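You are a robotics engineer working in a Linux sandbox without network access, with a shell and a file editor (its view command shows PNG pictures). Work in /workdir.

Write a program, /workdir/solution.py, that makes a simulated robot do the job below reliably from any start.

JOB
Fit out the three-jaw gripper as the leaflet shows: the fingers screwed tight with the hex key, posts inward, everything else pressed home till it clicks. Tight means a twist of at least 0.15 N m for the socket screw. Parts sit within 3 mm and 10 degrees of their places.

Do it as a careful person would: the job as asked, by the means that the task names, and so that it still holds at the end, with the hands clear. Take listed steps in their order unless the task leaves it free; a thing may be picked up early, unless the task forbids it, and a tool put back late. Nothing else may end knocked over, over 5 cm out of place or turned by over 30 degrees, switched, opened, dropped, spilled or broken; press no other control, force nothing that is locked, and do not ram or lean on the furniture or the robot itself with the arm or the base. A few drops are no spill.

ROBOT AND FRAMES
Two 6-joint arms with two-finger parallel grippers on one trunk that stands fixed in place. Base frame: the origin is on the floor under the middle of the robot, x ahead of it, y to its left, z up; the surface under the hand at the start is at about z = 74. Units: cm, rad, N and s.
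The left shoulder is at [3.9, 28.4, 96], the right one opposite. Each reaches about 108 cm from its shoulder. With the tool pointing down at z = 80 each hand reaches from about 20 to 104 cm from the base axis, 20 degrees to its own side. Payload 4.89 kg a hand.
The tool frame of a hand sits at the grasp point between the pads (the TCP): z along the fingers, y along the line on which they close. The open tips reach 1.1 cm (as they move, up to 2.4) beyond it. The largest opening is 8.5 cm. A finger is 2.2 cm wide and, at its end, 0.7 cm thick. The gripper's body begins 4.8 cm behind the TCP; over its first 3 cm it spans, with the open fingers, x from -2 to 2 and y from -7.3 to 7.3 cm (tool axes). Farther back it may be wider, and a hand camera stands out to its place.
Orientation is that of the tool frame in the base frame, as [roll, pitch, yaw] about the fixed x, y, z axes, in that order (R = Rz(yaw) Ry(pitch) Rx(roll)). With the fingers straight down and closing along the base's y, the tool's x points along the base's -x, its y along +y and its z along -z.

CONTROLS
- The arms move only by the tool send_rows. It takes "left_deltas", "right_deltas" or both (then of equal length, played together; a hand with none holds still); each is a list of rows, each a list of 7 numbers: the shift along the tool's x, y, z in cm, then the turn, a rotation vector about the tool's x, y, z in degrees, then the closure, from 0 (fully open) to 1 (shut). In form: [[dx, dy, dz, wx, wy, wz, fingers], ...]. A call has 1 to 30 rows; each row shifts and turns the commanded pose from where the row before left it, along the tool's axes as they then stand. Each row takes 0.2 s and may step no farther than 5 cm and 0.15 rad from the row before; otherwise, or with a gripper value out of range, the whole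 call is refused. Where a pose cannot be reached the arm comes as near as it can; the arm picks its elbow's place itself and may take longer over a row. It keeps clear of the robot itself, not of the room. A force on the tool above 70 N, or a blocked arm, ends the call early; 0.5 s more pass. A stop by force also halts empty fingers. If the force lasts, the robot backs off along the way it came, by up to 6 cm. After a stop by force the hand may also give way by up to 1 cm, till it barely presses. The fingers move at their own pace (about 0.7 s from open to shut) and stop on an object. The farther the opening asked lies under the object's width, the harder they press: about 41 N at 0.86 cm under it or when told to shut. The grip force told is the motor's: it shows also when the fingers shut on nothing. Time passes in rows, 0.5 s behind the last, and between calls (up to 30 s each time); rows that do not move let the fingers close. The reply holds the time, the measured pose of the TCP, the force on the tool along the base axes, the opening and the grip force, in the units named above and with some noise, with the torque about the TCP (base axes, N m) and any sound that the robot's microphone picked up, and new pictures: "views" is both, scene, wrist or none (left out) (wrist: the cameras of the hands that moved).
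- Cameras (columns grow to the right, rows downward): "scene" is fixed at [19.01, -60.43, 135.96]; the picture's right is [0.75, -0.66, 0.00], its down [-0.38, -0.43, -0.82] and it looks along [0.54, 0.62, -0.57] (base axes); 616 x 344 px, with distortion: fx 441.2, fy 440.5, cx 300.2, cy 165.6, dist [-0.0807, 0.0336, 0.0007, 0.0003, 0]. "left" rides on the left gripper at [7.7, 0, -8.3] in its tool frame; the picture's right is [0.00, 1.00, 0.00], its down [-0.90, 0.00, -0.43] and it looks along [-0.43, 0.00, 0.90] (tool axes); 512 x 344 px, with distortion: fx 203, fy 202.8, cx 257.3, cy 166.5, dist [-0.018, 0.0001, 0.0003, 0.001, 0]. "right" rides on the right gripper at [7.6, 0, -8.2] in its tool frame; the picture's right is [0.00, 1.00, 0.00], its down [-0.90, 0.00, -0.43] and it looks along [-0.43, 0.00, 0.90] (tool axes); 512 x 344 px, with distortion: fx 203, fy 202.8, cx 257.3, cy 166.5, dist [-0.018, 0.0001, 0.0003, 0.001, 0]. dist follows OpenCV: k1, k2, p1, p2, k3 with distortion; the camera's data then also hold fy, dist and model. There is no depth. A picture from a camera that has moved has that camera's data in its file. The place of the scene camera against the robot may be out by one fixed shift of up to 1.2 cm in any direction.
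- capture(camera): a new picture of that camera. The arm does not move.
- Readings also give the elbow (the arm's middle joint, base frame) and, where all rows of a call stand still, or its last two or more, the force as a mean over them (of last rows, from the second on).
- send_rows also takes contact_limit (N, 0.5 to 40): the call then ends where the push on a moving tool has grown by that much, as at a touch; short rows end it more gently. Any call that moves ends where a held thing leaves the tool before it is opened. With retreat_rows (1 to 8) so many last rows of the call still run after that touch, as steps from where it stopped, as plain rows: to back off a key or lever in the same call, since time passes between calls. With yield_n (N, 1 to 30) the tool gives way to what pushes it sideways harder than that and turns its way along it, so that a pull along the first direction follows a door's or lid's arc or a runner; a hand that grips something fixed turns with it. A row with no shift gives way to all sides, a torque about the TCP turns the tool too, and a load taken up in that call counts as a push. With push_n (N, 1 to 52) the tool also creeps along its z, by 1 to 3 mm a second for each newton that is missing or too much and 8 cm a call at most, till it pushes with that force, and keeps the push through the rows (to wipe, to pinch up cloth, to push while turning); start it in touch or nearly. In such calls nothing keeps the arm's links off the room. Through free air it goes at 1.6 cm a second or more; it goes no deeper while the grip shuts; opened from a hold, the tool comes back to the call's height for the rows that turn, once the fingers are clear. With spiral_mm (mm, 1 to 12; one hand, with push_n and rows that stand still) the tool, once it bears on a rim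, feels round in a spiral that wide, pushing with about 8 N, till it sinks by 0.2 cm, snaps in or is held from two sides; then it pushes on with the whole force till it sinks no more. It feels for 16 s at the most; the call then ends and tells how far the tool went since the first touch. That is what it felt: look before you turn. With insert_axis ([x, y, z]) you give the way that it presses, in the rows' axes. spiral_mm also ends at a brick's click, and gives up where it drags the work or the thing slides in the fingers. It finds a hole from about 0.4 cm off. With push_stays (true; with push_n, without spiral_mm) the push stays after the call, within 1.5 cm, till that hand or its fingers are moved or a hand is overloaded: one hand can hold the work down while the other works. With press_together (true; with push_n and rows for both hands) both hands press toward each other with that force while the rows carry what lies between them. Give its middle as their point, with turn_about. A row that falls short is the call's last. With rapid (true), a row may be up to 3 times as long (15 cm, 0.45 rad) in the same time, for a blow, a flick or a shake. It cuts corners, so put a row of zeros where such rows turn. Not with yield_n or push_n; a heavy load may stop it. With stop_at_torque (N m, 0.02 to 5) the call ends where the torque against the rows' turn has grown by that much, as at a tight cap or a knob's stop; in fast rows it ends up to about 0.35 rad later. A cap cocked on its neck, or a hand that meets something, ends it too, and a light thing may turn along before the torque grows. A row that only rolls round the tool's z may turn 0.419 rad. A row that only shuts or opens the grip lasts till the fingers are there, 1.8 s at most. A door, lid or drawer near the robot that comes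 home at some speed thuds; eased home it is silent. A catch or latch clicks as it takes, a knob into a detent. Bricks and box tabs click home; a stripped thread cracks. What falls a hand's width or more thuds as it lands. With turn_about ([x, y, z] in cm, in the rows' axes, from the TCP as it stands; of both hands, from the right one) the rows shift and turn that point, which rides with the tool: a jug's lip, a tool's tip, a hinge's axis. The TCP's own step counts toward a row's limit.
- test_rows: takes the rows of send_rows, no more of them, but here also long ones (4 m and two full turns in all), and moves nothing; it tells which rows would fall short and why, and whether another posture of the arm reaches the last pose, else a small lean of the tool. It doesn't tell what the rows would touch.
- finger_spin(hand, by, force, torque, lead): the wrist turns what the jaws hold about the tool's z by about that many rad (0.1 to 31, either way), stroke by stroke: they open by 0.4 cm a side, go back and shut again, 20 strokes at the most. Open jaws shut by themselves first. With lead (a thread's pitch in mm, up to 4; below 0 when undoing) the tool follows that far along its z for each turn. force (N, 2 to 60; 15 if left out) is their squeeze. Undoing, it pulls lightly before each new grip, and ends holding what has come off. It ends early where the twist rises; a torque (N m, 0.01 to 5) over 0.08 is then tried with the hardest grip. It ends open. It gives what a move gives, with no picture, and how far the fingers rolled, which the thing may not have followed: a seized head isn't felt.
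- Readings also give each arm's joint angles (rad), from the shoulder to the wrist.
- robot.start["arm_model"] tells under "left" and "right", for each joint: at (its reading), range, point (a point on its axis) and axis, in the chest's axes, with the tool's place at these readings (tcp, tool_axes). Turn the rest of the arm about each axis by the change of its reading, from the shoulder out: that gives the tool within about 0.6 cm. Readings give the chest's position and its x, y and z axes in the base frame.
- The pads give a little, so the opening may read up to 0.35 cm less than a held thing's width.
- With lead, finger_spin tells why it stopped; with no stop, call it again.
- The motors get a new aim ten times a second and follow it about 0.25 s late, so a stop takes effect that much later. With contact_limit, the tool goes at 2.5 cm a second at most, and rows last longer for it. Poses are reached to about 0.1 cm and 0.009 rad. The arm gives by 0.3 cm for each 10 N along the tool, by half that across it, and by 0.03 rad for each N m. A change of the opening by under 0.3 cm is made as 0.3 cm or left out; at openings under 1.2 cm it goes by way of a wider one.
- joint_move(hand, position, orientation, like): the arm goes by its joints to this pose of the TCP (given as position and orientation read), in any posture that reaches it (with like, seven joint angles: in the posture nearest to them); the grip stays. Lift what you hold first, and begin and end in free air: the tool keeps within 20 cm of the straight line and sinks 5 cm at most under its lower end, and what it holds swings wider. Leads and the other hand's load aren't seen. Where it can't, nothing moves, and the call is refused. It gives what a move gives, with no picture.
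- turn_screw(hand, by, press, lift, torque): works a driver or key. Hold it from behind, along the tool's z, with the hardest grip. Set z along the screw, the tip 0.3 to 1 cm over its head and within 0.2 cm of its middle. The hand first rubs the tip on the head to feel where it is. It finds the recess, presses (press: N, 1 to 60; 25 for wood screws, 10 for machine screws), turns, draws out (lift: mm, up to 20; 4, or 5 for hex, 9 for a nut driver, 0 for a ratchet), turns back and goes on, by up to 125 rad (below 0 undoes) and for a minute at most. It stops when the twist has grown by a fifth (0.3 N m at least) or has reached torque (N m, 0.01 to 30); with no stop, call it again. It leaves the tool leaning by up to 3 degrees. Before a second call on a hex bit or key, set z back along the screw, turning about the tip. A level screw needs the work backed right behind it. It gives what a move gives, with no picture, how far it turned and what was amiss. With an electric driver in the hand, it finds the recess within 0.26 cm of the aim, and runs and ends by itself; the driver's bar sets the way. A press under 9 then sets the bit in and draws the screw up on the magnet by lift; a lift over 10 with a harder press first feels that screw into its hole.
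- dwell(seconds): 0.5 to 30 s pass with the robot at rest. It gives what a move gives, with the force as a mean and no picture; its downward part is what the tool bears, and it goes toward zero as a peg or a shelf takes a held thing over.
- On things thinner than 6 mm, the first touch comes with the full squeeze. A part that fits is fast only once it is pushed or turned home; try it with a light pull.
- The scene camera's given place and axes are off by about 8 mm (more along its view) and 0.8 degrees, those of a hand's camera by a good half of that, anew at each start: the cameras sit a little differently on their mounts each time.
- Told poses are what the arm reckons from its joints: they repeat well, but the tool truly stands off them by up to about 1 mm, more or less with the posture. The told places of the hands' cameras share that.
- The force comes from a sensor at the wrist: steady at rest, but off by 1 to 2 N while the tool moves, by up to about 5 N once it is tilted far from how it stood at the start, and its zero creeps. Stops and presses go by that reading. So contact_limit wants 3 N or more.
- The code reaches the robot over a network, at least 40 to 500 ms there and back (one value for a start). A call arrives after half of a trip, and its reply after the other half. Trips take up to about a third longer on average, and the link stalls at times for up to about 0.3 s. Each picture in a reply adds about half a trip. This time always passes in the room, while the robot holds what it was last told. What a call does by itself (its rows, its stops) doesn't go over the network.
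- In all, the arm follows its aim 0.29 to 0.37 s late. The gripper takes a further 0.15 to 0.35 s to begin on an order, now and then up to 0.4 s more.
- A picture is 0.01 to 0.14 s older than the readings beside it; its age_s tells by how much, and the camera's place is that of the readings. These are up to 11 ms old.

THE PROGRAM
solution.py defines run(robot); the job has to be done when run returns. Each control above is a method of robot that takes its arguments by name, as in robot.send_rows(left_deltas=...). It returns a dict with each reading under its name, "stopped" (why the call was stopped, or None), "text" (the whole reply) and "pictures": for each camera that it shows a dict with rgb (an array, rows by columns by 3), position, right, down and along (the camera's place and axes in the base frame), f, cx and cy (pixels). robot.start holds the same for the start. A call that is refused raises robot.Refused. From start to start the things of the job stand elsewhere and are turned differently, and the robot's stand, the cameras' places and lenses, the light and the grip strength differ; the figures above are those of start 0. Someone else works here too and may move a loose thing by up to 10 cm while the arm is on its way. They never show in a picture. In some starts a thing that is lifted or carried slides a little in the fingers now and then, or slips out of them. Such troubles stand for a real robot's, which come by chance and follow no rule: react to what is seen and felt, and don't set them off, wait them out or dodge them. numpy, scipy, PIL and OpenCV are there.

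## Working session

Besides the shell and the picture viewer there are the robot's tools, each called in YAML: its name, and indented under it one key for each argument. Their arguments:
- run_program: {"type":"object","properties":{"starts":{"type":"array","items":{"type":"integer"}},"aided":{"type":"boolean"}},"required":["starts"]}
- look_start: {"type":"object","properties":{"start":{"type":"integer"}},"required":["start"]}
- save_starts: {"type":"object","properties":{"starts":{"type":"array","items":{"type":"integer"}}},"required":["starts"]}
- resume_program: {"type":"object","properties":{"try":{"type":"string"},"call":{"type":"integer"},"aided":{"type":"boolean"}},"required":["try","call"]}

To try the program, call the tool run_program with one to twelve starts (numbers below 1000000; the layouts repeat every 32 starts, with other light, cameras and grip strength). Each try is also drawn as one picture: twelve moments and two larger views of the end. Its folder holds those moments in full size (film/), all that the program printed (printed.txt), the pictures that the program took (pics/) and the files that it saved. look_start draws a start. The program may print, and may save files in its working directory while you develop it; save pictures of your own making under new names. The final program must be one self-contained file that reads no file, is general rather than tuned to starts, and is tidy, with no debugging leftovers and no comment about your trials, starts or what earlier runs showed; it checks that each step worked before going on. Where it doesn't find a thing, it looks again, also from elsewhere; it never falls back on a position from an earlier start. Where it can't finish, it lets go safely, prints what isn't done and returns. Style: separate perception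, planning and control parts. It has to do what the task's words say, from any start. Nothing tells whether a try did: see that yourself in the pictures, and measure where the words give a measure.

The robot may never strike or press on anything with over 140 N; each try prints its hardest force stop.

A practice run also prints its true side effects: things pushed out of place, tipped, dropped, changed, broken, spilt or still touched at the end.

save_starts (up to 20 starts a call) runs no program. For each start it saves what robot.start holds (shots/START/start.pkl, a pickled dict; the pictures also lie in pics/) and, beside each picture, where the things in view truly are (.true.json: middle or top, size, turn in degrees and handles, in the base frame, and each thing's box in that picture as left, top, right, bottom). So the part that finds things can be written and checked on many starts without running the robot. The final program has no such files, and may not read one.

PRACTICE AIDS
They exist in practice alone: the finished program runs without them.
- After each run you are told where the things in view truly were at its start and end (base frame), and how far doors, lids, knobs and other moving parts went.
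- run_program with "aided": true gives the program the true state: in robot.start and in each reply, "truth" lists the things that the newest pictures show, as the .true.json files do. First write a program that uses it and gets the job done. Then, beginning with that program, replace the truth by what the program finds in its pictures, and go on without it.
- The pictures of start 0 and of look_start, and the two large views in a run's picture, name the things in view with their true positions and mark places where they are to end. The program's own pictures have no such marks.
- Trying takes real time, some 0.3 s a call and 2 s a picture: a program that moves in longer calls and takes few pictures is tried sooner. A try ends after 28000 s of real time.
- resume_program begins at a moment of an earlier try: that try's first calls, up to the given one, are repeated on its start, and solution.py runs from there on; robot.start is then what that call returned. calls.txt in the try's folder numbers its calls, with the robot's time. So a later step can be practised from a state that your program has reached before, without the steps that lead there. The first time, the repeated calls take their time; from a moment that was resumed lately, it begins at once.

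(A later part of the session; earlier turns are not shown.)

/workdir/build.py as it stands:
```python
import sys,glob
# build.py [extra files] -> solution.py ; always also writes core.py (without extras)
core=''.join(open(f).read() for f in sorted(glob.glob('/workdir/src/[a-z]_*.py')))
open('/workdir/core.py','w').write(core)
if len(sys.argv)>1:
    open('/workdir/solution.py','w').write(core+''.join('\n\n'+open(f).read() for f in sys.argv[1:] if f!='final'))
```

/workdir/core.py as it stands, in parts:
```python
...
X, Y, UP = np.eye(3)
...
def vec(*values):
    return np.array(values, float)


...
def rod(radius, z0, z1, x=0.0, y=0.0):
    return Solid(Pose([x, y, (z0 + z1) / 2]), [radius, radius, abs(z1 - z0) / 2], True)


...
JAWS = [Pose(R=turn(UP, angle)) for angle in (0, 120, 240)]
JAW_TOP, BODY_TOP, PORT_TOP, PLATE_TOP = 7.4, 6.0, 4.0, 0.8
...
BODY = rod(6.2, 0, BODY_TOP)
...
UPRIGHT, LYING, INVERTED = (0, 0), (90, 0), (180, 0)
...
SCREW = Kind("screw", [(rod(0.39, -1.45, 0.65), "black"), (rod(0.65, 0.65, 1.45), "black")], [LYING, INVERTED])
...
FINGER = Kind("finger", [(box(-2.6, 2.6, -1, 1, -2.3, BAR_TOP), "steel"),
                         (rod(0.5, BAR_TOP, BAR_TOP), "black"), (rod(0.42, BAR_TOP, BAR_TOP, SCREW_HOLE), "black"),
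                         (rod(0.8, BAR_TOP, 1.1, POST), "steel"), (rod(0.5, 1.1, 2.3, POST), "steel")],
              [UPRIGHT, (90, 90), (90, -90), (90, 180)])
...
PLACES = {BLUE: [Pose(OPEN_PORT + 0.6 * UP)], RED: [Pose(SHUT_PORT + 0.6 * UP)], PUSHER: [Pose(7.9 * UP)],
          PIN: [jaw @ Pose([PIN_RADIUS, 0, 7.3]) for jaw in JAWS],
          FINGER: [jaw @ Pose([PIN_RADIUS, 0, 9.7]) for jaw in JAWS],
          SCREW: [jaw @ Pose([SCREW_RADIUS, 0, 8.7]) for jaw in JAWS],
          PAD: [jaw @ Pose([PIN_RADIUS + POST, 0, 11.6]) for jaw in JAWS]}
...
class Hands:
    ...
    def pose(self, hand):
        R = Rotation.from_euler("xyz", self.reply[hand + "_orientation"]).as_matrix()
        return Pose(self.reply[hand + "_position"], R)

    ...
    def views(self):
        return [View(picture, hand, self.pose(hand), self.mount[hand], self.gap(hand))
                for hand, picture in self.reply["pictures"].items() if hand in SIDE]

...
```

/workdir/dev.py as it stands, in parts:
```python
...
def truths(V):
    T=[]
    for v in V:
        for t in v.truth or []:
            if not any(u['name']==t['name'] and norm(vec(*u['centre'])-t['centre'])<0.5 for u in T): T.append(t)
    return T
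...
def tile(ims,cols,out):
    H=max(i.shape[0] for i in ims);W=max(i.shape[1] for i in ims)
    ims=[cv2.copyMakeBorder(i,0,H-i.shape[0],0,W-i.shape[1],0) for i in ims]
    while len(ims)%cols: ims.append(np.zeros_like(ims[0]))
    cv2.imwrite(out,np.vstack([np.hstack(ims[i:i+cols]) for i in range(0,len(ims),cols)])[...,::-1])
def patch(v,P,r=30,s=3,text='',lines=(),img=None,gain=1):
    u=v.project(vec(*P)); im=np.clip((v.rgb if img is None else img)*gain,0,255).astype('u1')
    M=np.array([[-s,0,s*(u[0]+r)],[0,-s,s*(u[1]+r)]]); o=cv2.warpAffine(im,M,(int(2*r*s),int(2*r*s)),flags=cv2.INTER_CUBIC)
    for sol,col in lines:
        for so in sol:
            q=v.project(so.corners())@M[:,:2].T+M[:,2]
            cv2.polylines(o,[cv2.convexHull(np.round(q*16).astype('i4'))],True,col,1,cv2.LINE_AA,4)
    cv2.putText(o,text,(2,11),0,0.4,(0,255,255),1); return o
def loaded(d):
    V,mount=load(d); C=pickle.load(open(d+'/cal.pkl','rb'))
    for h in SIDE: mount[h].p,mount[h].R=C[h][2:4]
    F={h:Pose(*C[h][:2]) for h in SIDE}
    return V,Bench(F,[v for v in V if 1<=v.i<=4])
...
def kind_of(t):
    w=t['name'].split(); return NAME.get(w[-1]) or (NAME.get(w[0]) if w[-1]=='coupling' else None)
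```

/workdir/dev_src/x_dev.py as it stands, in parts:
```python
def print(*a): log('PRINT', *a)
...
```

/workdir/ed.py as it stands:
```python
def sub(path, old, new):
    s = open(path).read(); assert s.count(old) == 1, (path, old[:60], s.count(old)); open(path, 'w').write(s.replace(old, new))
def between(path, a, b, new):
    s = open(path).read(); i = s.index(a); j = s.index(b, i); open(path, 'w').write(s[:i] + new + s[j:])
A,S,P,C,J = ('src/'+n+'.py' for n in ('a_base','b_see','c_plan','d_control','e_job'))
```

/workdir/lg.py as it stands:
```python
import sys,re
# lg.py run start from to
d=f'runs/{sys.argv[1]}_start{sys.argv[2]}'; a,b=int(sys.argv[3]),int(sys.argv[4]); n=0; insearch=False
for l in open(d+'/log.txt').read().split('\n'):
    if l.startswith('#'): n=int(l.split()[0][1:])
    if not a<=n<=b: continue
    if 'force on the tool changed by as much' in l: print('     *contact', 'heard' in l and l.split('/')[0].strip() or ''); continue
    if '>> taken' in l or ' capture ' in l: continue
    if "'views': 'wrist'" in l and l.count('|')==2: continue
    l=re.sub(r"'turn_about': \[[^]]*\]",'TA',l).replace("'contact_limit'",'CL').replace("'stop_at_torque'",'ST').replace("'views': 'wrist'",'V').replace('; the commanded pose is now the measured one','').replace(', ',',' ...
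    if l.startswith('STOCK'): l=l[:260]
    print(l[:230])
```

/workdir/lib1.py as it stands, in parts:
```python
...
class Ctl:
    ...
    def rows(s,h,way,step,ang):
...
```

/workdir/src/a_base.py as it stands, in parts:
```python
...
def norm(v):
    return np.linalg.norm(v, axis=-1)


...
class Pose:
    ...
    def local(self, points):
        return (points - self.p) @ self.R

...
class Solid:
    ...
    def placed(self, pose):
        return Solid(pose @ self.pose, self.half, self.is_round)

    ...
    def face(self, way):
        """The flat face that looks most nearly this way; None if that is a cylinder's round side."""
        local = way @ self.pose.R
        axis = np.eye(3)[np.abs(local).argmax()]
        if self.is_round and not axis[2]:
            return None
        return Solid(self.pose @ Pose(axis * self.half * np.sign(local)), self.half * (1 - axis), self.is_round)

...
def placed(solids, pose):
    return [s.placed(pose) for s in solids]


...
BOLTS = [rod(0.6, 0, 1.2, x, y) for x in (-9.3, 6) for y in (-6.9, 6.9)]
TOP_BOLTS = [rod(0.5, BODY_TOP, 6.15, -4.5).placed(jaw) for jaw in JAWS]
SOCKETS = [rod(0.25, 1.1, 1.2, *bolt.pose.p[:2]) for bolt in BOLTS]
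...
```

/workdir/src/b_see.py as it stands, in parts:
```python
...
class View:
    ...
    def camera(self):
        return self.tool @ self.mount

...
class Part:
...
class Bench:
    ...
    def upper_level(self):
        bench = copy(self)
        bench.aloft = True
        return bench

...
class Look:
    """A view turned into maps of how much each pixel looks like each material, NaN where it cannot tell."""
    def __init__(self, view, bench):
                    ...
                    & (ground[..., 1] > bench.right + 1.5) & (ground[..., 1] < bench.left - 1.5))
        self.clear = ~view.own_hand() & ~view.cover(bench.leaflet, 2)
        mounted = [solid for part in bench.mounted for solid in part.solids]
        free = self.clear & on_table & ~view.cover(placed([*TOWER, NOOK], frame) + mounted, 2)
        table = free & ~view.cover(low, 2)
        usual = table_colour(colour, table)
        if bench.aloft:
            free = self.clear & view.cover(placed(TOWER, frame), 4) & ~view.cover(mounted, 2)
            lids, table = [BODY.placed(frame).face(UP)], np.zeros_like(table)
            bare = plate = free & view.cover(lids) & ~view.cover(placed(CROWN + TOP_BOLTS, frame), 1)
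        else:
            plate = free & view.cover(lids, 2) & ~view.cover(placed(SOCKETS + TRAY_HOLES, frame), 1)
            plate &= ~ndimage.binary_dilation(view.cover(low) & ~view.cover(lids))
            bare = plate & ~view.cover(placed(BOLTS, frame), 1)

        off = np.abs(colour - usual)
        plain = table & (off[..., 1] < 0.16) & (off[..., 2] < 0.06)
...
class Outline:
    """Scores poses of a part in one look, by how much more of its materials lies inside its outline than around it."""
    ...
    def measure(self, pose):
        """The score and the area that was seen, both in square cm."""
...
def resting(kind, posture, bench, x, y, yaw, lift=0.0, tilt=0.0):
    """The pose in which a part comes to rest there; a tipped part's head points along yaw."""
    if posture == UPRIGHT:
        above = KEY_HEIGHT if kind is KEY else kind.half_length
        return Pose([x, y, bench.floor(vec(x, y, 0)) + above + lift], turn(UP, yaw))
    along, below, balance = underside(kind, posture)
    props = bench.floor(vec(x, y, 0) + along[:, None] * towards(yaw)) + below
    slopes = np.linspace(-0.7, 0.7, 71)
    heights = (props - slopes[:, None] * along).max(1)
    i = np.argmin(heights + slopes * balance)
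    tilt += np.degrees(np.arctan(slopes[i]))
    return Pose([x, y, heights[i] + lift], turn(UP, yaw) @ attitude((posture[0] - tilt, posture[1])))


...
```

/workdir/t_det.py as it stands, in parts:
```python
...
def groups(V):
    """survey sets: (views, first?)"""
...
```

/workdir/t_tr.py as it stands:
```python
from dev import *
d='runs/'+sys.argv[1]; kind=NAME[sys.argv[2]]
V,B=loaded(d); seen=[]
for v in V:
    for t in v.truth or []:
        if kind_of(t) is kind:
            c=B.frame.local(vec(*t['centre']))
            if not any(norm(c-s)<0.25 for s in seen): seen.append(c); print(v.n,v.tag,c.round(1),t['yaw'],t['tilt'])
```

View /workdir/o.png

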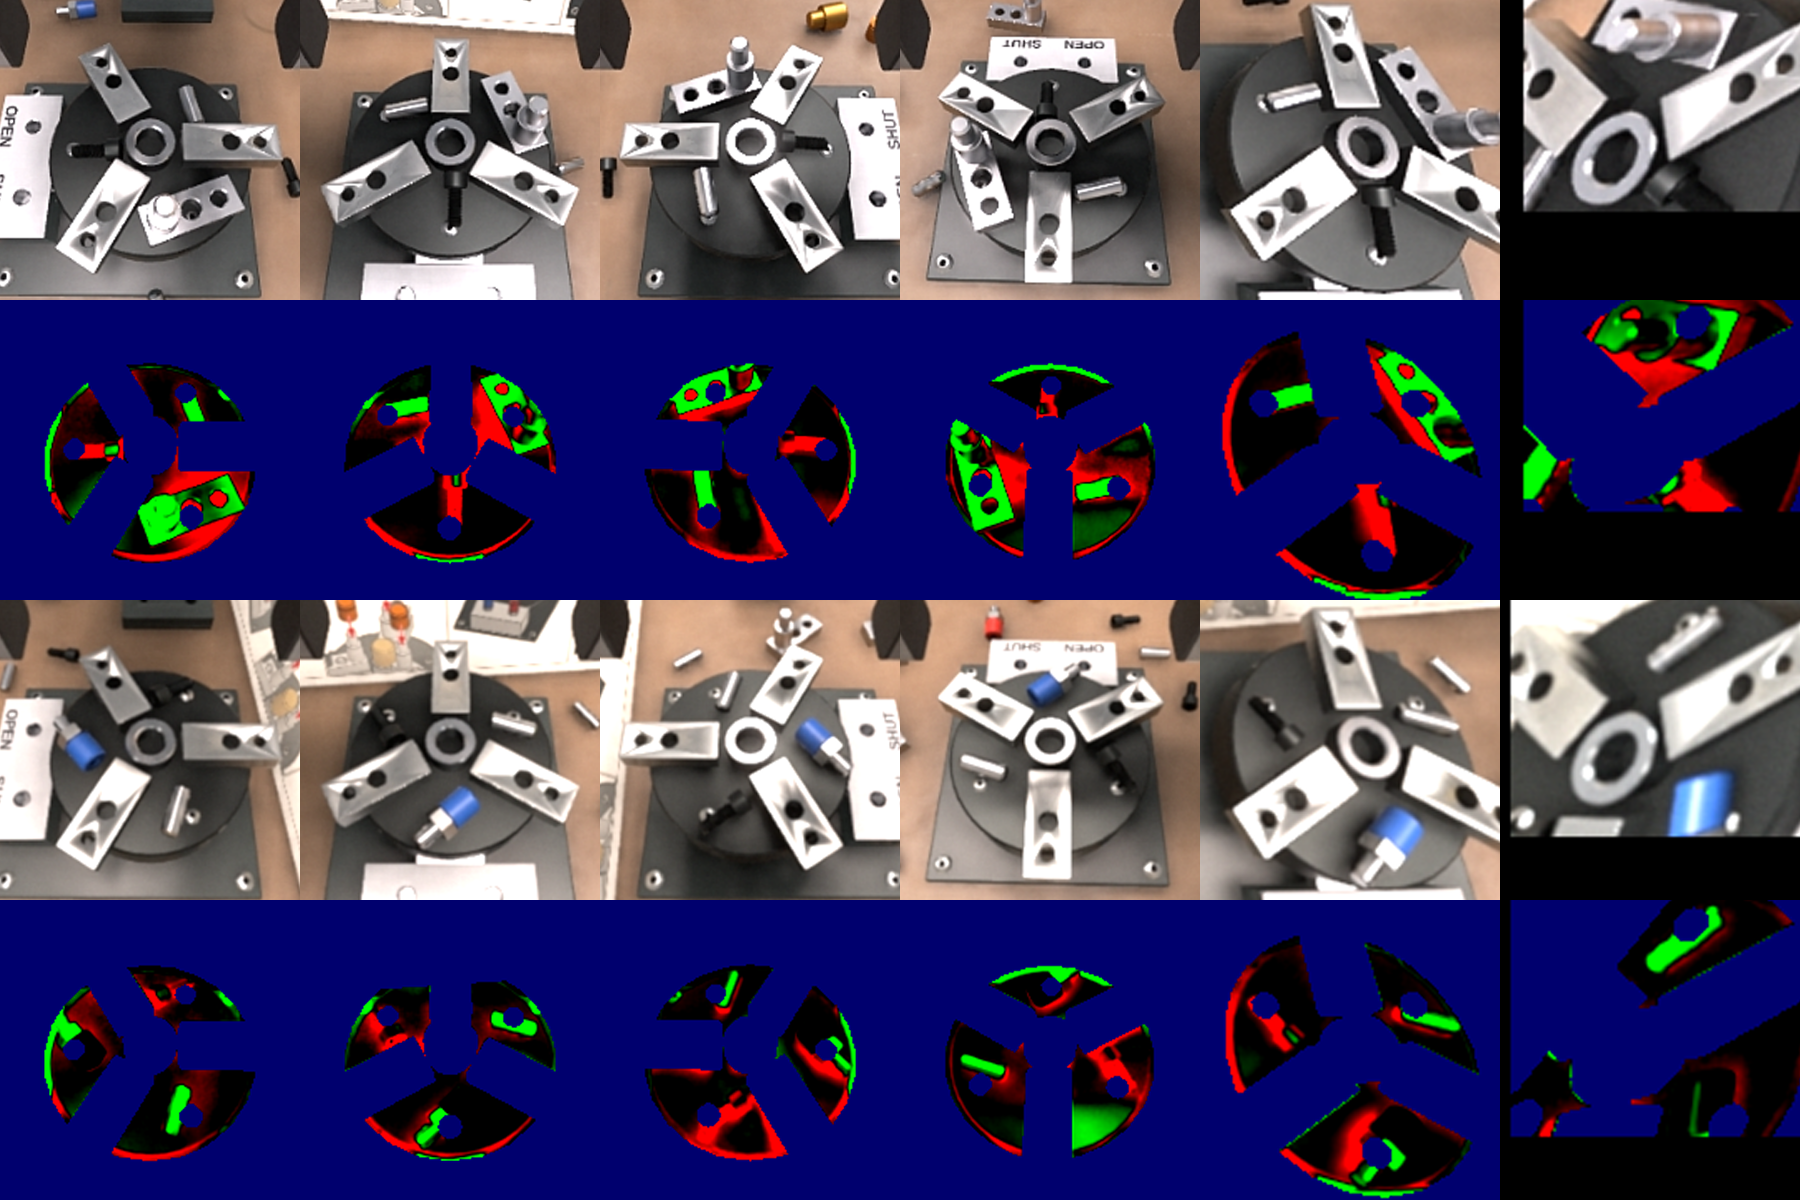

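```bash
cd /workdir; export OMP_NUM_THREADS=1 OPENBLAS_NUM_THREADS=1; python3 - <<'E'
from ed import *
sub(A,"TOP_BOLTS = [rod(0.5, BODY_TOP, 6.15, -4.5).placed(jaw) for jaw in JAWS]","BODY_LID = rod(5.65, BODY_TOP, BODY_TOP)\nTOP_BOLTS = [rod(0.45, BODY_TOP, 6.1, -4.5).placed(jaw) for jaw in JAWS]")
sub(S,"[BODY.placed(frame).face(UP)]","[BODY_LID.placed(frame)]")
E
python3 build.py; python3 t_al.py '028_*' 20;  python3 t_al.py '029_*' 20
```

```text
028_start16 #60 5s want ['pin', 'scr'] | pin54 e0.12 dt0 dy92 | scr12 FALSE [-0.7  4.3  6.5]
028_start21 #58 5s want ['pin', 'scr'] | pin50 e0.14 dt0 dy-88 | scr21 e0.68 dt2 dy69
028_start27 #62 13s want ['fin', 'pin', 'scr'] | fin52 e0.06 dt0 dy-0 | pin26 e0.03 dt0 dy-92 | scr24 e0.27 dt4 dy117
028_start29 #61 16s want ['fin', 'pin', 'scr'] | pin44 e0.22 dt0 dy-92 | scr27 FALSE [-2.4  0.8  6.9] | MISSED gripper finger [-4.1  0.3  9. ] tilt 18
028_start36 #61 14s want ['fin', 'pin', 'scr'] | pin29 e0.07 dt0 dy91 | scr18 e0.37 dt2 dy110 | MISSED gripper finger [ 1.9 -3.5  9. ] tilt 19
028_start38 #63 5s want ['pin', 'scr'] | pin31 e0.25 dt0 dy-90 | scr30 e0.20 dt2 dy-83
028_start42 #63 15s want ['fin', 'pin', 'scr'] | fin38(90, 90) FALSE [3.5 2.1 6.4] | scr18 e0.35 dt2 dy-74 | MISSED gripper finger [-7.2  0.6  6.1] tilt 106 | MISSED dowel pin [1.3 2.8 6.5] tilt 90
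028_start44 #55 14s want ['fin', 'scr', 'pin'] | fin52 e0.04 dt0 dy-0 | scr29 e0.08 dt2 dy-59
028_start47 #59 13s want ['fin', 'pin', 'scr'] | pin37 e0.11 dt0 dy92 | scr10 FALSE [0.3 0.9 7.9] | MISSED gripper finger [-4.  -0.4  9. ] tilt 21 | MISSED socket screw [0.7 4.1 6.5] tilt 81
028_start52 #67 11s want ['fin', 'pin', 'scr'] | fin38 e0.06 dt0 dy0 | pin47 e0.12 dt0 dy91 | scr33 e0.07 dt2 dy-96
028_start8 #61 8s want ['blu', 'pin', 'scr'] | blu46 e0.23 dt-4 dy-83 | pin29 e0.15 dt0 dy-90 | scr11 FALSE [-4.1  1.1  6.6] | MISSED socket screw [1.4 3.9 6.5] tilt 81
029_start76 #545 1s want ['pad']
029_start76 #627 1s want ['pad']
029_start82 #191 2s want ['pin']
029_start83 #355 3s want ['scr']
029_start86 #33 1s want ['blu']
029_start87 #124 2s want ['pin']
029_start87 #275 2s want ['pin']
029_start87 #355 7s want ['fin'] | fin35(90, 90) FALSE [6.1 1.4 7.6]
029_start88 #59 1s want ['red']
029_start88 #275 6s want ['fin'] | fin31(90, 90) FALSE [5.7 3.6 6.7]
029_start88 #311 7s want ['fin'] | fin37(90, -90) FALSE [6.1 1.5 7.5]
029_start88 #372 3s want ['scr']
029_start88 #419 2s want ['scr']
029_start88 #682 1s want ['pad']
029_start89 #522 1s want ['pad']
029_start90 #22 3s want ['blu']
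029_start90 #400 3s want ['scr']
029_start90 #416 2s want ['scr']
029_start92 #29 1s want ['blu']
029_start95 #74 1s want ['pus']
```

```bash
cd /workdir; export OMP_NUM_THREADS=1 OPENBLAS_NUM_THREADS=1; python3 - <<'E'
from ed import *
sub(S,"""    if posture == UPRIGHT:
        above""","""    if posture == UPRIGHT and not (kind is FINGER and bench.aloft):
        above""")
s=open('t_al.py').read()
s=s.replace("""{'' if p.usable else p.posture} \"""","""{'' if p.usable else p.posture} a{sum(Outline(Look(l.view,U),p.kind,p.posture,p.pose.p).measure(p.pose)[1] for l in p.looks):.0f} \"""")
open('t_al.py','w').write(s)
E
python3 build.py; python3 t_al.py '028_start[2345]*' 20;  python3 t_al.py '02[679]_*' 20 | grep "|"
```

```text
028_start21 #58 5s want ['pin', 'scr'] | pin50 a13 e0.14 dt0 dy-88 | scr21 a15 e0.68 dt2 dy69
028_start27 #62 12s want ['fin', 'pin', 'scr'] | fin52 a28 e0.06 dt0 dy-0 | pin26 a19 e0.03 dt0 dy-92 | scr24 a18 e0.27 dt4 dy117
028_start29 #61 15s want ['fin', 'pin', 'scr'] | pin44 a14 e0.22 dt0 dy-92 | scr27 a14 FALSE [-2.4  0.8  6.9] | MISSED gripper finger [-4.1  0.3  9. ] tilt 18
028_start36 #61 13s want ['fin', 'pin', 'scr'] | fin33 a26 e0.20 dt-3 dy-6 | pin29 a13 e0.07 dt0 dy91 | scr18 a17 e0.37 dt2 dy110
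028_start38 #63 5s want ['pin', 'scr'] | pin31 a13 e0.25 dt0 dy-90 | scr30 a18 e0.20 dt2 dy-83
028_start42 #63 15s want ['fin', 'pin', 'scr'] | fin38(90, 90) a18 FALSE [3.5 2.1 6.4] | scr18 a16 e0.35 dt2 dy-74 | MISSED gripper finger [-7.2  0.6  6.1] tilt 106 | MISSED dowel pin [1.3 2.8 6.5] tilt 90
028_start44 #55 15s want ['fin', 'scr', 'pin'] | fin26(90, 90) a21 FALSE [-4.  -2.8  7.7] | pin10 a14 FALSE [-4.2 -0.9  6.5] | scr29 a13 e0.08 dt2 dy-59 | MISSED gripper finger [-5.5 -0.7  8.3] tilt 0
028_start47 #59 14s want ['fin', 'pin', 'scr'] | pin37 a17 e0.11 dt0 dy92 | scr10 a2 FALSE [0.3 0.9 7.9] | MISSED gripper finger [-4.  -0.4  9. ] tilt 21 | MISSED socket screw [0.7 4.1 6.5] tilt 81
028_start52 #67 13s want ['fin', 'pin', 'scr'] | fin34(90, 90) a13 FALSE [4.3 1.5 6.4] | pin11 a8 FALSE [ 4.5 -3.2  7.1] | scr33 a14 e0.07 dt2 dy-96 | MISSED gripper finger [ 2.1 -3.7  8.3] tilt 0 | MISSED dowel pin [2.4 2.6 6.5] tilt 90
026_start35 #1045 3s want ['scr'] | scr11 a1 FALSE [ 0.9 -1.2  7.3]
026_start37 #284 9s want ['fin'] | fin42(90, -90) a4 FALSE [5.7 2.4 6.9]
026_start8 #302 9s want ['fin'] | fin32(90, 90) a4 FALSE [5.8 3.5 6.2]
026_start8 #337 7s want ['fin'] | fin40(90, 90) a4 FALSE [5.8 3.5 6.6]
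026_start9 #329 9s want ['fin'] | fin23(90, 90) a4 FALSE [5.6 3.8 6.2]
027_start36 #315 9s want ['fin'] | fin27 a1 e0.16 dt0 dy-6
027_start44 #395 18s want ['scr'] | scr48 a15 FALSE [-0.5  4.2  6.6]
029_start87 #355 9s want ['fin'] | fin35(90, 90) a3 FALSE [6.1 1.4 7.6]
029_start88 #275 8s want ['fin'] | fin31(90, 90) a4 FALSE [5.7 3.6 6.7]
029_start88 #311 7s want ['fin'] | fin37(90, -90) a3 FALSE [6.1 1.5 7.5]
```

```bash
cd /workdir; export OMP_NUM_THREADS=1 OPENBLAS_NUM_THREADS=1; cat > t_top3.py <<'E'
from dev import *
from t_det import groups
ims=[]
for d,n in (('027_start44',395),('026_start8',337),('027_start36',315)):
    V,B=loaded('runs/'+d); views=[g for g,f in groups(V) if g[0].n==n][0]; T=truths(views)
    for k,pls in PLACES.items():
        for pl in pls:
            if any(kind_of(t) is k and norm(B.frame@pl.p-t['centre'])<1 for t in T): B.mounted.append(Part(k,B.frame@pl))
    print(d,len(views),[(t['name'][-6:],B.frame.local(vec(*t['centre'])).round(1).tolist(),t['yaw']) for t in T if t['centre'][2]>80 and kind_of(t) in (FINGER,SCREW)])
    U=B.upper_level(); rows=[[],[]]
    for v in [views[i] for i in (8,9,10,11,4,5)]:
        d=norm(v.camera.p-B.frame@(6*UP)); r=int(203*9/d); L=Look(v,U)
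        m=np.dstack([L.maps['black'],L.maps['steel'],L.maps['steel']*0])*255; m[np.isnan(m).any(-1)]=(0,0,110)
        rows[0].append(cv2.resize(patch(v,B.frame@(6*UP),r,3,gain=1.5),(250,250))); rows[1].append(cv2.resize(patch(v,B.frame@(6*UP),r,3,img=m),(250,250)))
    ims+=rows[0]+rows[1]
tile(ims,6,'o.png')
E
python3 t_top3.py
```

```text
027_start44 148 [('finger', [-2.2, -3.9, 9.7], -120.0), ('finger', [4.5, -0.0, 9.7], -1.0), ('finger', [-2.2, 4.0, 9.7], 120.0), (' screw', [6.1, -0.0, 8.7], 117.0), (' screw', [-3.1, 5.3, 8.7], -150.0)]
026_start8 12 [('finger', [-2.2, 3.9, 9.7], 120.0), ('finger', [4.5, 0.0, 9.7], 0.0)]
027_start36 12 [('finger', [4.5, -0.0, 9.7], -20.0)]
```

View /workdir/o.png

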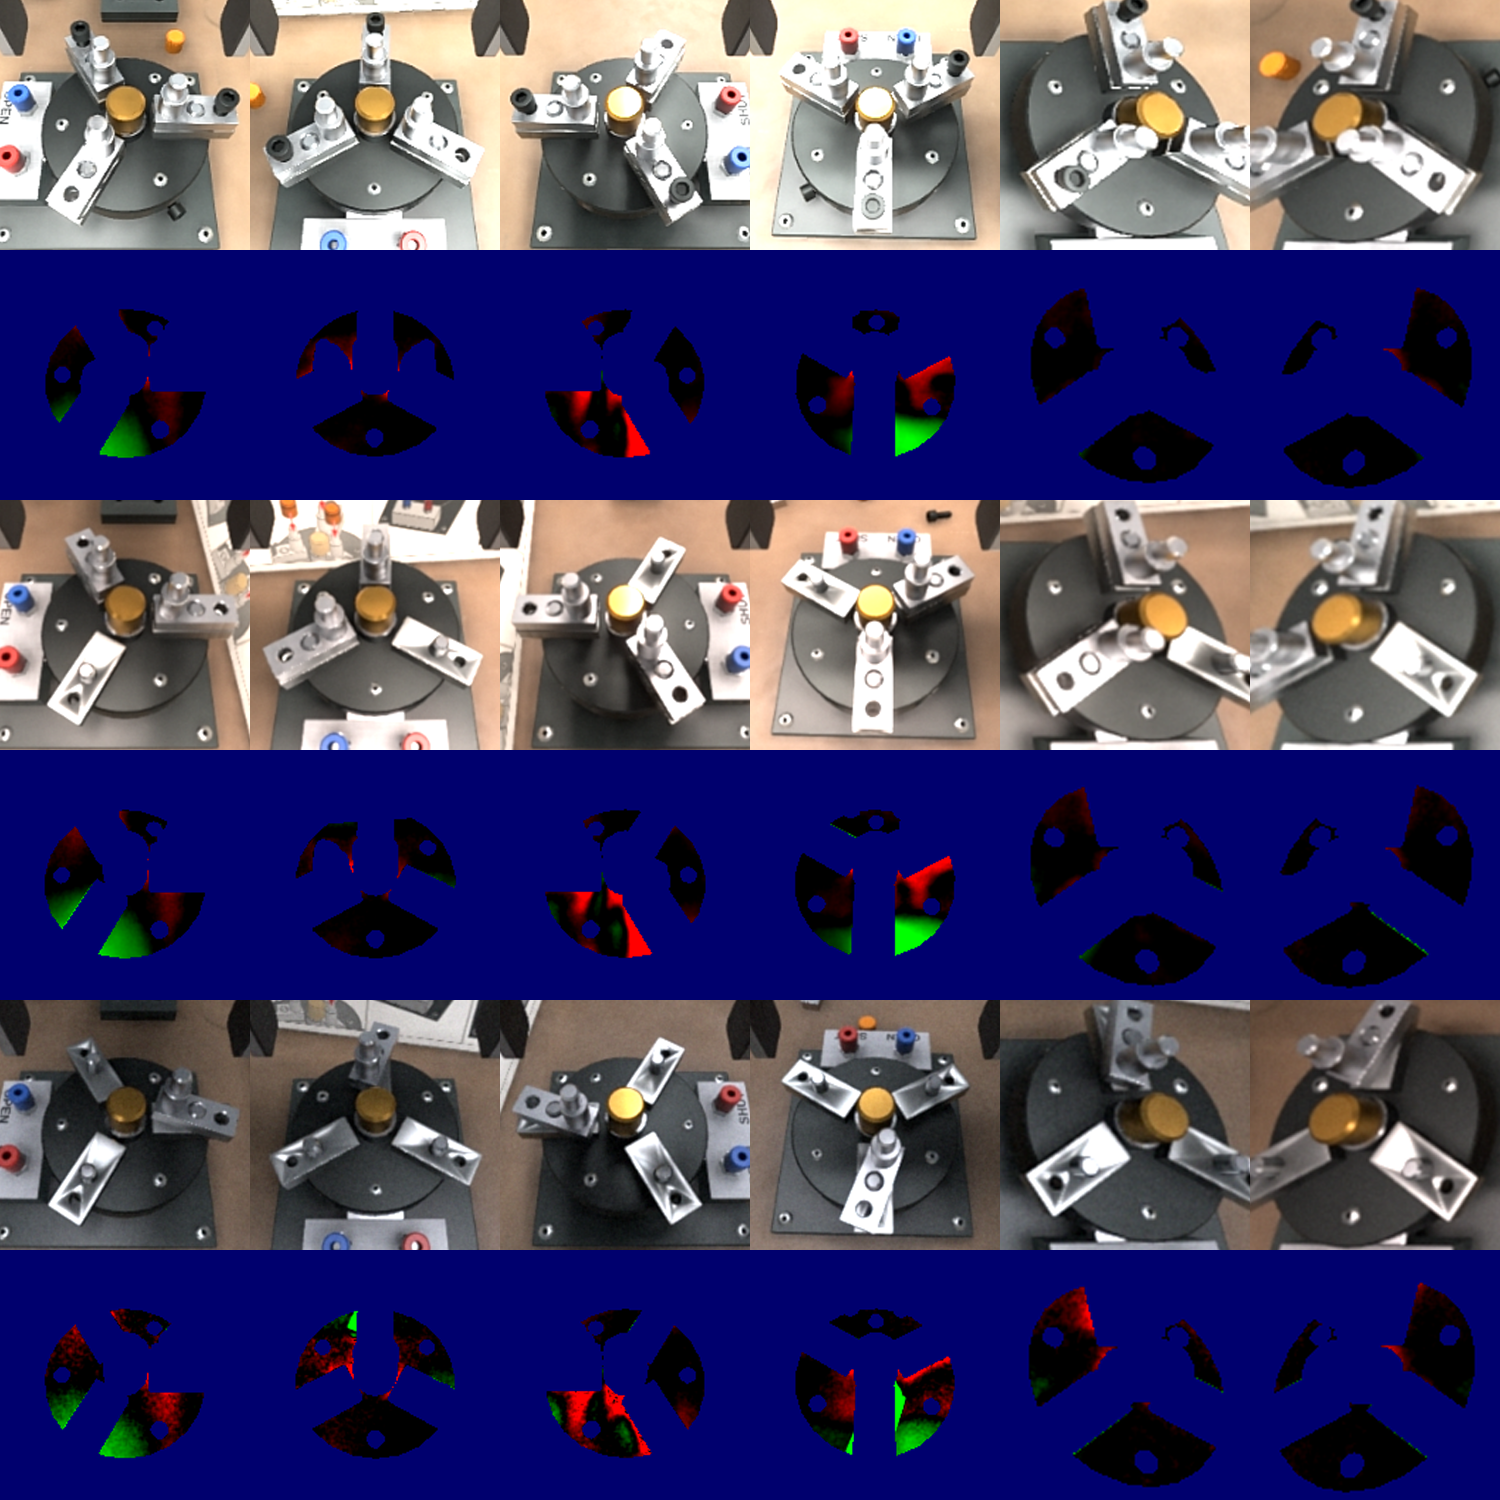

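```bash
cd /workdir; python3 t_tr.py 027_start36 finger; grep -n "===== finger" runs/027_start36/log.txt; awk '/===== finger/{c++} c>=1 && c<=3' runs/027_start36/log.txt | grep -v "views'\|capture\|taken" | cut -c1-200 | head -70
```

```text
0  [  5.2 -33.9   2.3] -81.0 0
0  [-17.6 -15.4   2.3] 176.0 0
0  [-17.8  -3.3   2.3] -109.0 0
303 sight finger [ 4.5 -0.1  9.7] 1.0 0
315 search [-18.9  -7.    2.3] -11.0 0
342 sight finger [-2.3  3.9  9.7] 120.0 0
360 sight screw [-2.3 -4.   9.7] -119.0 0
389:===== finger
415:===== finger
445:===== finger
471:===== finger
===== finger
#284  t=713.7 {} | l[13] [49.98, 34.95, 102.09] lean[0.2, -0.1] yaw0.0 F[0.5, -0.8, 0.2] Tz0.02 g0.0/30.4 
TRUE sight same=True q=0.51 (0, 0) head=0 finger [-17.8  -3.3   2.3] err [-0.   -0.01  0.  ] yaw -109.0 tilt 0
GRIP right finger (0, 0) ready True held [0.  0.  0.3] w 2.0 3.6
#286  t=719.4 {} | r[2] [34.7, -6.42, 81.47] lean[-0.2, -0.2] yaw70.9 F[-1.1, 0.0, 0.4] Tz-0.03 g3.65/0.0 
#287  t=722.9 {'contact_limit': 4} | r[14] [34.68, -6.39, 76.6] lean[-0.1, -0.2] yaw70.9 F[-0.9, -0.3, 0.6] Tz-0.04 g3.65/0.0 
#288  t=724.5 {} | r[1] [34.68, -6.39, 76.61] lean[-0.1, -0.2] yaw70.9 F[-1.2, -0.5, 0.8] Tz-0.03 g1.99/37.7 
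#289  t=725.8 {} | r[3] [34.7, -6.38, 80.61] lean[-0.1, -0.2] yaw70.9 F[-0.9, 0.2, -0.2] Tz-0.05 g1.99/37.5 
#290  t=729.6 {} | r[15] [56.94, -2.99, 87.69] lean[-0.1, -0.1] yaw180.1 F[-1.1, -0.2, -0.2] Tz-0.03 g1.99/37.5 
#291  t=730.9 {'contact_limit': 6} | r[3] [57.01, -3.0, 86.24] lean[-0.1, -0.1] yaw180.0 F[-0.9, 0.1, -0.2] Tz-0.03 g1.99/37.5 
#292  t=733.3 {'contact_limit': 4} | r[13] [57.02, -2.99, 85.0] lean[-0.1, -0.1] yaw180.0 F[0.5, 0.2, -0.3] Tz-0.03 g1.99/37.7 
      >> stopped in row 9 (right hand): the force on the tool changed by as much as was asked; the commanded pose now lies on the row's line, as far along as the tool got
#293  t=751.2 {'push_n': 8, 'spiral_mm': 4} | r[4] [57.13, -3.12, 84.03] lean[0.5, -0.1] yaw180.8 F[-2.2, 0.4, 8.7] Tz-0.04 g1.99/38.0 
      >> the right tool went since the first touch: [0.07, -0.11, 0.0]
#294  t=753.0 {} | r[1] [57.14, -3.11, 84.03] lean[0.5, -0.1] yaw180.8 F[-1.0, 0.1, 0.0] Tz-0.05 g3.24/0.1 
#295  t=754.4 {} | r[3] [57.08, -3.1, 87.62] lean[0.5, -0.1] yaw180.8 F[-0.5, -0.2, -0.2] Tz-0.05 g3.24/0.0 
#296  t=755.5 {} | r[2] [55.31, -3.02, 90.38] lean[-0.1, 0.1] yaw179.8 F[-0.7, 0.1, 0.0] Tz-0.06 g3.24/0.1 
#297  t=757.0 {} | r[1] [55.27, -3.02, 90.38] lean[-0.1, 0.1] yaw179.8 F[-0.4, 0.2, 0.6] Tz-0.04 g0.0/26.7 
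#298  t=760.4 {'contact_limit': 4} | r[14] [55.29, -3.0, 88.4] lean[-0.1, 0.1] yaw179.8 F[-1.1, -0.1, 0.8] Tz-0.04 g0.0/26.6 
      >> stopped in row 13 (right hand): the force on the tool changed by as much as was asked; the commanded pose now lies on the row's line, as far along as the tool got
#299  t=761.9 {'push_n': 6} | r[4] [55.28, -3.0, 88.39] lean[-0.1, 0.0] yaw179.8 F[-2.0, -0.9, 4.8] Tz-0.04 g0.0/28.0 
#300  t=763.3 {} | r[3] [55.28, -3.02, 92.16] lean[-0.1, 0.1] yaw179.8 F[-0.6, 0.1, 0.0] Tz-0.06 g0.0/27.0 
TRUE pressed proud=-0.01 finger [4.5 0.  9.7] err [-0.01  0.12  0.  ] yaw 1.0 tilt 0
===== finger
#302  t=770.2 {} | r[30] [57.46, -33.71, 94.08] lean[0.0, -0.0] yaw-56.7 F[-0.9, 0.1, 0.1] Tz-0.04 g3.6/0.1 
TRUE sight same=True q=0.47 (0, 0) head=0 finger [  5.2 -34.    2.3] err [-0.01 -0.09  0.  ] yaw -81.0 tilt 0
GRIP right finger (0, 0) ready True held [0.  0.  0.3] w 2.0 3.6
#304  t=773.9 {} | r[2] [57.8, -37.0, 81.61] lean[-0.3, -0.0] yaw-81.1 F[-0.7, -0.7, 0.2] Tz-0.04 g3.6/0.1 
#305  t=777.6 {'contact_limit': 4} | r[15] [57.82, -37.01, 76.61] lean[-0.3, -0.0] yaw-81.1 F[-0.9, -0.1, 0.6] Tz-0.05 g3.6/0.0 
#306  t=779.2 {} | r[1] [57.83, -37.01, 76.62] lean[-0.3, -0.0] yaw-81.1 F[-0.8, -0.2, 0.7] Tz-0.05 g1.99/37.7 
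#307  t=780.4 {} | r[2] [57.83, -37.02, 79.68] lean[-0.3, -0.0] yaw-81.1 F[-1.0, 0.3, -0.5] Tz-0.05 g1.99/38.2 
#308  t=786.4 {} | r[26] [50.45, 0.92, 89.79] lean[-0.2, 0.2] yaw119.4 F[-0.5, -0.1, -0.2] Tz-0.05 g1.56/37.8 
PRINT Trouble: the finger slid down in the fingers
===== recover
#309  t=787.5 {} | r[2] [50.5, 0.91, 92.83] lean[-0.2, 0.1] yaw119.3 F[-0.6, -0.3, -0.6] Tz-0.05 g1.56/38.0 
LAY finger off 0
#310  t=790.9 {} | r[13] [33.08, -9.05, 83.4] lean[-0.3, -0.2] yaw32.3 F[-0.2, 0.3, -0.1] Tz-0.05 g1.56/37.9 
#311  t=794.7 {'contact_limit': 4} | r[30] [33.12, -9.05, 79.25] lean[-0.3, -0.2] yaw32.4 F[-0.5, -0.3, 1.0] Tz-0.04 g1.51/37.8 
      >> stopped in row 16 (right hand): the force on the tool changed by as much as was asked; the commanded pose now lies on the row's line, as far along as the tool got
#312  t=795.7 {} | r[1] [33.09, -9.04, 79.33] lean[-0.3, -0.2] yaw32.4 F[-0.8, -0.1, -0.1] Tz-0.02 g1.51/38.0 
#313  t=797.0 {} | r[1] [33.09, -9.05, 79.34] lean[0.3, -0.0] yaw32.4 F[-0.7, 0.4, 0.4] Tz-0.03 g2.81/0.1 
#314  t=798.5 {} | r[4] [33.07, -9.08, 85.38] lean[0.3, -0.0] yaw32.3 F[-0.5, -0.2, -0.3] Tz-0.06 g2.81/0.1 
#319  t=812.4 {} | r[9] [47.96, -45.99, 102.07] lean[-0.0, 0.2] yaw-0.2 F[-0.7, 0.3, 0.2] Tz-0.03 g8.52/0.0 
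STOCK True key51 pad61 pad58 pad57 fin54 fin45 scr40 scr37 scr37
===== finger
#324  t=840.2 {} | l[24] [50.06, 35.04, 101.82] lean[-0.3, -0.0] yaw0.0 F[0.5, -1.0, 0.5] Tz0.03 g8.52/0.0 
TRUE sight same=True q=0.56 (0, 0) head=0 finger [-18.9  -7.    2.3] err [ 0.01 -0.    0.  ] yaw -11.0 tilt 0
GRIP right finger (0, 0) ready True held [0.  0.  0.3] w 2.0 3.6
#326  t=846.1 {} | r[2] [33.7, -9.96, 81.64] lean[-0.2, 0.0] yaw-11.2 F[-0.8, -0.5, 0.1] Tz-0.03 g3.65/0.2 
#327  t=849.9 {'contact_limit': 4} | r[15] [33.66, -9.99, 76.67] lean[-0.1, 0.0] yaw-11.2 F[-0.8, -0.3, 0.0] Tz-0.04 g3.65/0.0 
#328  t=851.4 {} | r[1] [33.66, -9.99, 76.67] lean[-0.1, 0.0] yaw-11.7 F[-0.8, -0.1, -0.4] Tz-0.03 g1.99/37.3 
#329  t=852.6 {} | r[2] [33.67, -9.97, 79.66] lean[-0.1, 0.0] yaw-11.7 F[-0.8, 0.1, -0.5] Tz-0.06 g1.99/38.0 
#330  t=857.0 {} | r[18] [50.39, 0.89, 87.65] lean[-0.3, 0.2] yaw119.6 F[-1.0, -0.2, -0.2] Tz-0.04 g1.99/37.7 
#331  t=858.3 {'contact_limit': 6} | r[3] [50.26, 0.86, 86.28] lean[-0.3, 0.2] yaw119.6 F[-1.0, 0.2, 0.2] Tz-0.03 g1.99/37.6 
#332  t=860.7 {'contact_limit': 4} | r[13] [50.25, 0.96, 85.11] lean[-0.3, 0.2] yaw119.6 F[-0.8, 0.1, -0.2] Tz-0.04 g1.99/37.3 
      >> stopped in row 9 (right hand): the force on the tool changed by as much as was asked; the commanded pose now lies on the row's line, as far along as the tool got
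#333  t=867.9 {'push_n': 8, 'spiral_mm': 4} | r[4] [50.13, 1.01, 84.08] lean[-0.1, -0.8] yaw120.0 F[0.1, -0.1, 1.0] Tz-0.04 g1.99/37.7 
      >> the right tool went since the first touch: [-0.14, 0.08, 0.03] / stopped in row 4 (right hand): it sank and bears again, or is held from two sides; the commanded pose is now the measured one
#334  t=869.3 {} | r[1] [50.13, 1.0, 84.08] lean[-0.1, -0.8] yaw120.0 F[-0.7, 0.0, 0.4] Tz-0.05 g3.24/0.0 
#335  t=870.6 {} | r[3] [50.06, 0.97, 88.08] lean[-0.1, -0.8] yaw120.0 F[-0.8, -0.4, -0.1] Tz-0.06 g3.24/0.2 
#336  t=871.8 {} | r[2] [51.07, -0.55, 90.39] lean[0.2, 0.1] yaw120.0 F[-0.8, 0.5, 0.0] Tz-0.04 g3.24/0.0 
#337  t=873.3 {} | r[1] [51.07, -0.55, 90.38] lean[0.2, 0.1] yaw120.0 F[-0.7, 0.5, 0.1] Tz-0.03 g0.0/26.5 
#338  t=876.5 {'contact_limit': 4} | r[14] [51.05, -0.57, 88.41] lean[0.2, 0.1] yaw120.0 F[-1.0, 0.0, 0.8] Tz-0.04 g0.0/27.7 
      >> stopped in row 13 (right hand): the force on the tool changed by as much as was asked; the commanded pose now lies on the row's line, as far along as the tool got
#339  t=878.0 {'push_n': 6} | r[4] [51.05, -0.57, 88.41] lean[0.2, 0.1] yaw120.0 F[-1.8, -0.5, 4.8] Tz-0.01 g0.0/27.7 
#340  t=879.4 {} | r[3] [51.03, -0.56, 92.14] lean[0.2, 0.1] yaw120.0 F[-0.6, 0.2, -0.3] Tz-0.05 g0.0/26.8 
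TRUE pressed proud=0.01 finger [-2.2  3.9  9.7] err [ 0.03 -0.    0.  ] yaw 120.0 tilt 0
```

```bash
cd /workdir; awk '/===== screw/{c++} c==1' runs/027_start36/log.txt | grep -v "views'\|capture\|taken" | cut -c1-200 | sed -n 14,50p; python3 - <<'E'
from dev import *
V,B=loaded('runs/027_start36'); last=None
for v in V:
    for t in v.truth or []:
        if kind_of(t) is FINGER and norm(B.frame.local(vec(*t['centre']))-vec(4.5,0,9.7))<1 and t['yaw']!=last: print(v.n,v.tag,t['yaw']); last=t['yaw']
E
```

```text
#367  t=947.2 {} | l[2] [49.28, 28.46, 87.46] lean[-0.3, 0.1] yaw-9.9 F[0.4, -0.5, 0.4] Tz0.03 g2.4/0.0 
#372  t=960.3 {} | r[9] [48.04, -46.03, 101.97] lean[0.1, 0.1] yaw0.0 F[-1.3, 0.3, 0.6] Tz-0.04 g8.52/0.1 
STOCK True key52 pad60 pad57 pad57 scr42 scr39 scr38
303 sight finger 1.0
315 search -20.0
406 sight screw 2.0
```

```bash
cd /workdir; python3 lg.py 027 36 384 406 | cut -c1-200 | grep -v "views'\|capture\|taken"; grep -c "did not go in" runs/02[5-9]_start*/log.txt | grep -v ":0"
```

```text
#384 t1003.9 | l[26] [37.48,7.05,79.29] lean[-37.9,-0.2] yaw-90.1 F[-2.1,-1.4,1.5] Tz0.22 g0.65/36.5 
#385 t1008.6 | r[16] [37.47,0.92,82.61] lean[45.1,0.1] yaw-0.2 F[-1.5,2.0,2.1] Tz-0.16 g3.07/0.1 
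#386 t1011.0 {CL: 5} | r[8] [37.43,3.03,80.5] lean[45.2,0.0] yaw-0.1 F[-1.4,2.5,1.6] Tz-0.16 g3.07/0.1 
#387 t1012.5 | r[1] [37.44,3.01,80.41] lean[45.2,0.0] yaw-0.1 F[-1.4,3.0,1.7] Tz-0.16 g1.32/37.5 
#388 t1013.9 | l[1] [37.49,7.02,79.27] lean[-37.8,-0.2] yaw-90.0 F[-2.2,-1.1,1.2] Tz0.24 g2.21/0.1 
#389 t1018.8 | l[21] [49.97,34.86,102.27] lean[0.1,-0.2] yaw-0.1 F[0.3,-0.7,0.5] Tz0.02 g2.21/0.0 
#390 t1020.2 | l[3] [49.91,34.95,101.96] lean[0.2,-0.3] yaw-0.2 F[0.4,-0.5,0.3] Tz0.05 g2.21/0.0 
HELD screw (array([-0.01,-0.04, 0.08]),44)
#392 t1023.3 | r[11] [58.57,-2.95,91.8] lean[0.0,0.2] yaw15.2 F[-1.2,-0.2,0.0] Tz-0.05 g1.27/38.8 
#393 t1025.9 {CL: 6} | r[9] [58.63,-2.96,87.88] lean[0.2,0.2] yaw15.1 F[-1.2,0.0,0.3] Tz-0.03 g1.27/37.4 
#394 t1027.8 {CL: 4} | r[13] [58.68,-2.96,86.99] lean[0.1,0.1] yaw15.1 F[-1.5,-0.6,1.4] Tz-0.04 g1.27/37.6 
     *contact 
#395 t1040.2 {push_n: 8,spiral_mm: 4} | r[4] [58.25,-2.89,85.61] lean[-0.3,0.0] yaw15.1 F[-1.3,0.0,1.5] Tz-0.02 g1.27/38.4 
      >> the right tool went since the first touch: [-0.41,0.05,-1.37] / stopped in row 4 (right hand): it sank and bears again,or is held from two sides
#396 t1041.3 | r[1] [58.26,-2.89,85.61] lean[-0.3,0.0] yaw15.1 F[-0.9,0.1,0.8] Tz-0.03 g2.47/0.0 
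#397 t1042.7 | r[3] [58.25,-2.9,89.62] lean[-0.3,0.0] yaw15.1 F[-0.8,-0.3,0.0] Tz-0.06 g2.47/0.2 
#398 t1043.8 | r[2] [58.58,-2.93,88.55] lean[-0.4,0.1] yaw15.1 F[-0.9,-0.1,0.4] Tz-0.04 g2.47/0.0 
#399 t1045.2 | r[1] [58.58,-2.93,88.55] lean[-0.3,0.0] yaw15.1 F[-0.8,0.1,0.5] Tz-0.02 g0.0/30.3 
#400 t1048.5 {CL: 4} | r[14] [58.59,-2.96,86.54] lean[-0.3,0.0] yaw15.1 F[-0.6,-0.2,1.0] Tz-0.03 g0.0/30.1 
     *contact 
#401 t1050.0 {push_n: 6} | r[4] [58.59,-2.96,86.53] lean[-0.3,0.0] yaw15.1 F[-1.5,-0.8,5.3] Tz-0.05 g0.0/27.7 
#402 t1051.3 | r[3] [58.6,-2.96,90.31] lean[-0.3,0.0] yaw15.1 F[-1.1,0.0,0.1] Tz-0.05 g0.0/31.0 
TRUE pressed proud=-0.02 screw [6.1 0.  8.7] err [-0.01  0.02  0.  ] yaw 98.0 tilt 0
===== screw
#404 t1055.0 | r[13] [48.11,-45.92,102.25] lean[-0.3,-0.2] yaw0.3 F[-0.7,0.3,-0.1] Tz-0.04 g0.0/30.6 
#405 t1056.3 | r[3] [48.15,-45.91,101.97] lean[-0.0,0.4] yaw-0.2 F[-0.8,-0.5,-0.1] Tz-0.04 g0.0/30.8 
#406 t1059.1 {V} | l[10] [59.04,33.6,84.5] lean[0.3,-0.4] yaw29.0 F[0.6,-0.2,0.4] Tz0.06 g2.47/0.1 PIC74 
TRUE sight same=True q=0.39 (90,0) head=-151 screw [ 5.7 36.   0.6] err [0.   0.06 0.07] yaw 89.0 tilt 81
GRIP left screw (90,0) ready True held [1.09 0.   1.92] w 0.78 2.38
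runs/025_start16/log.txt:1
```

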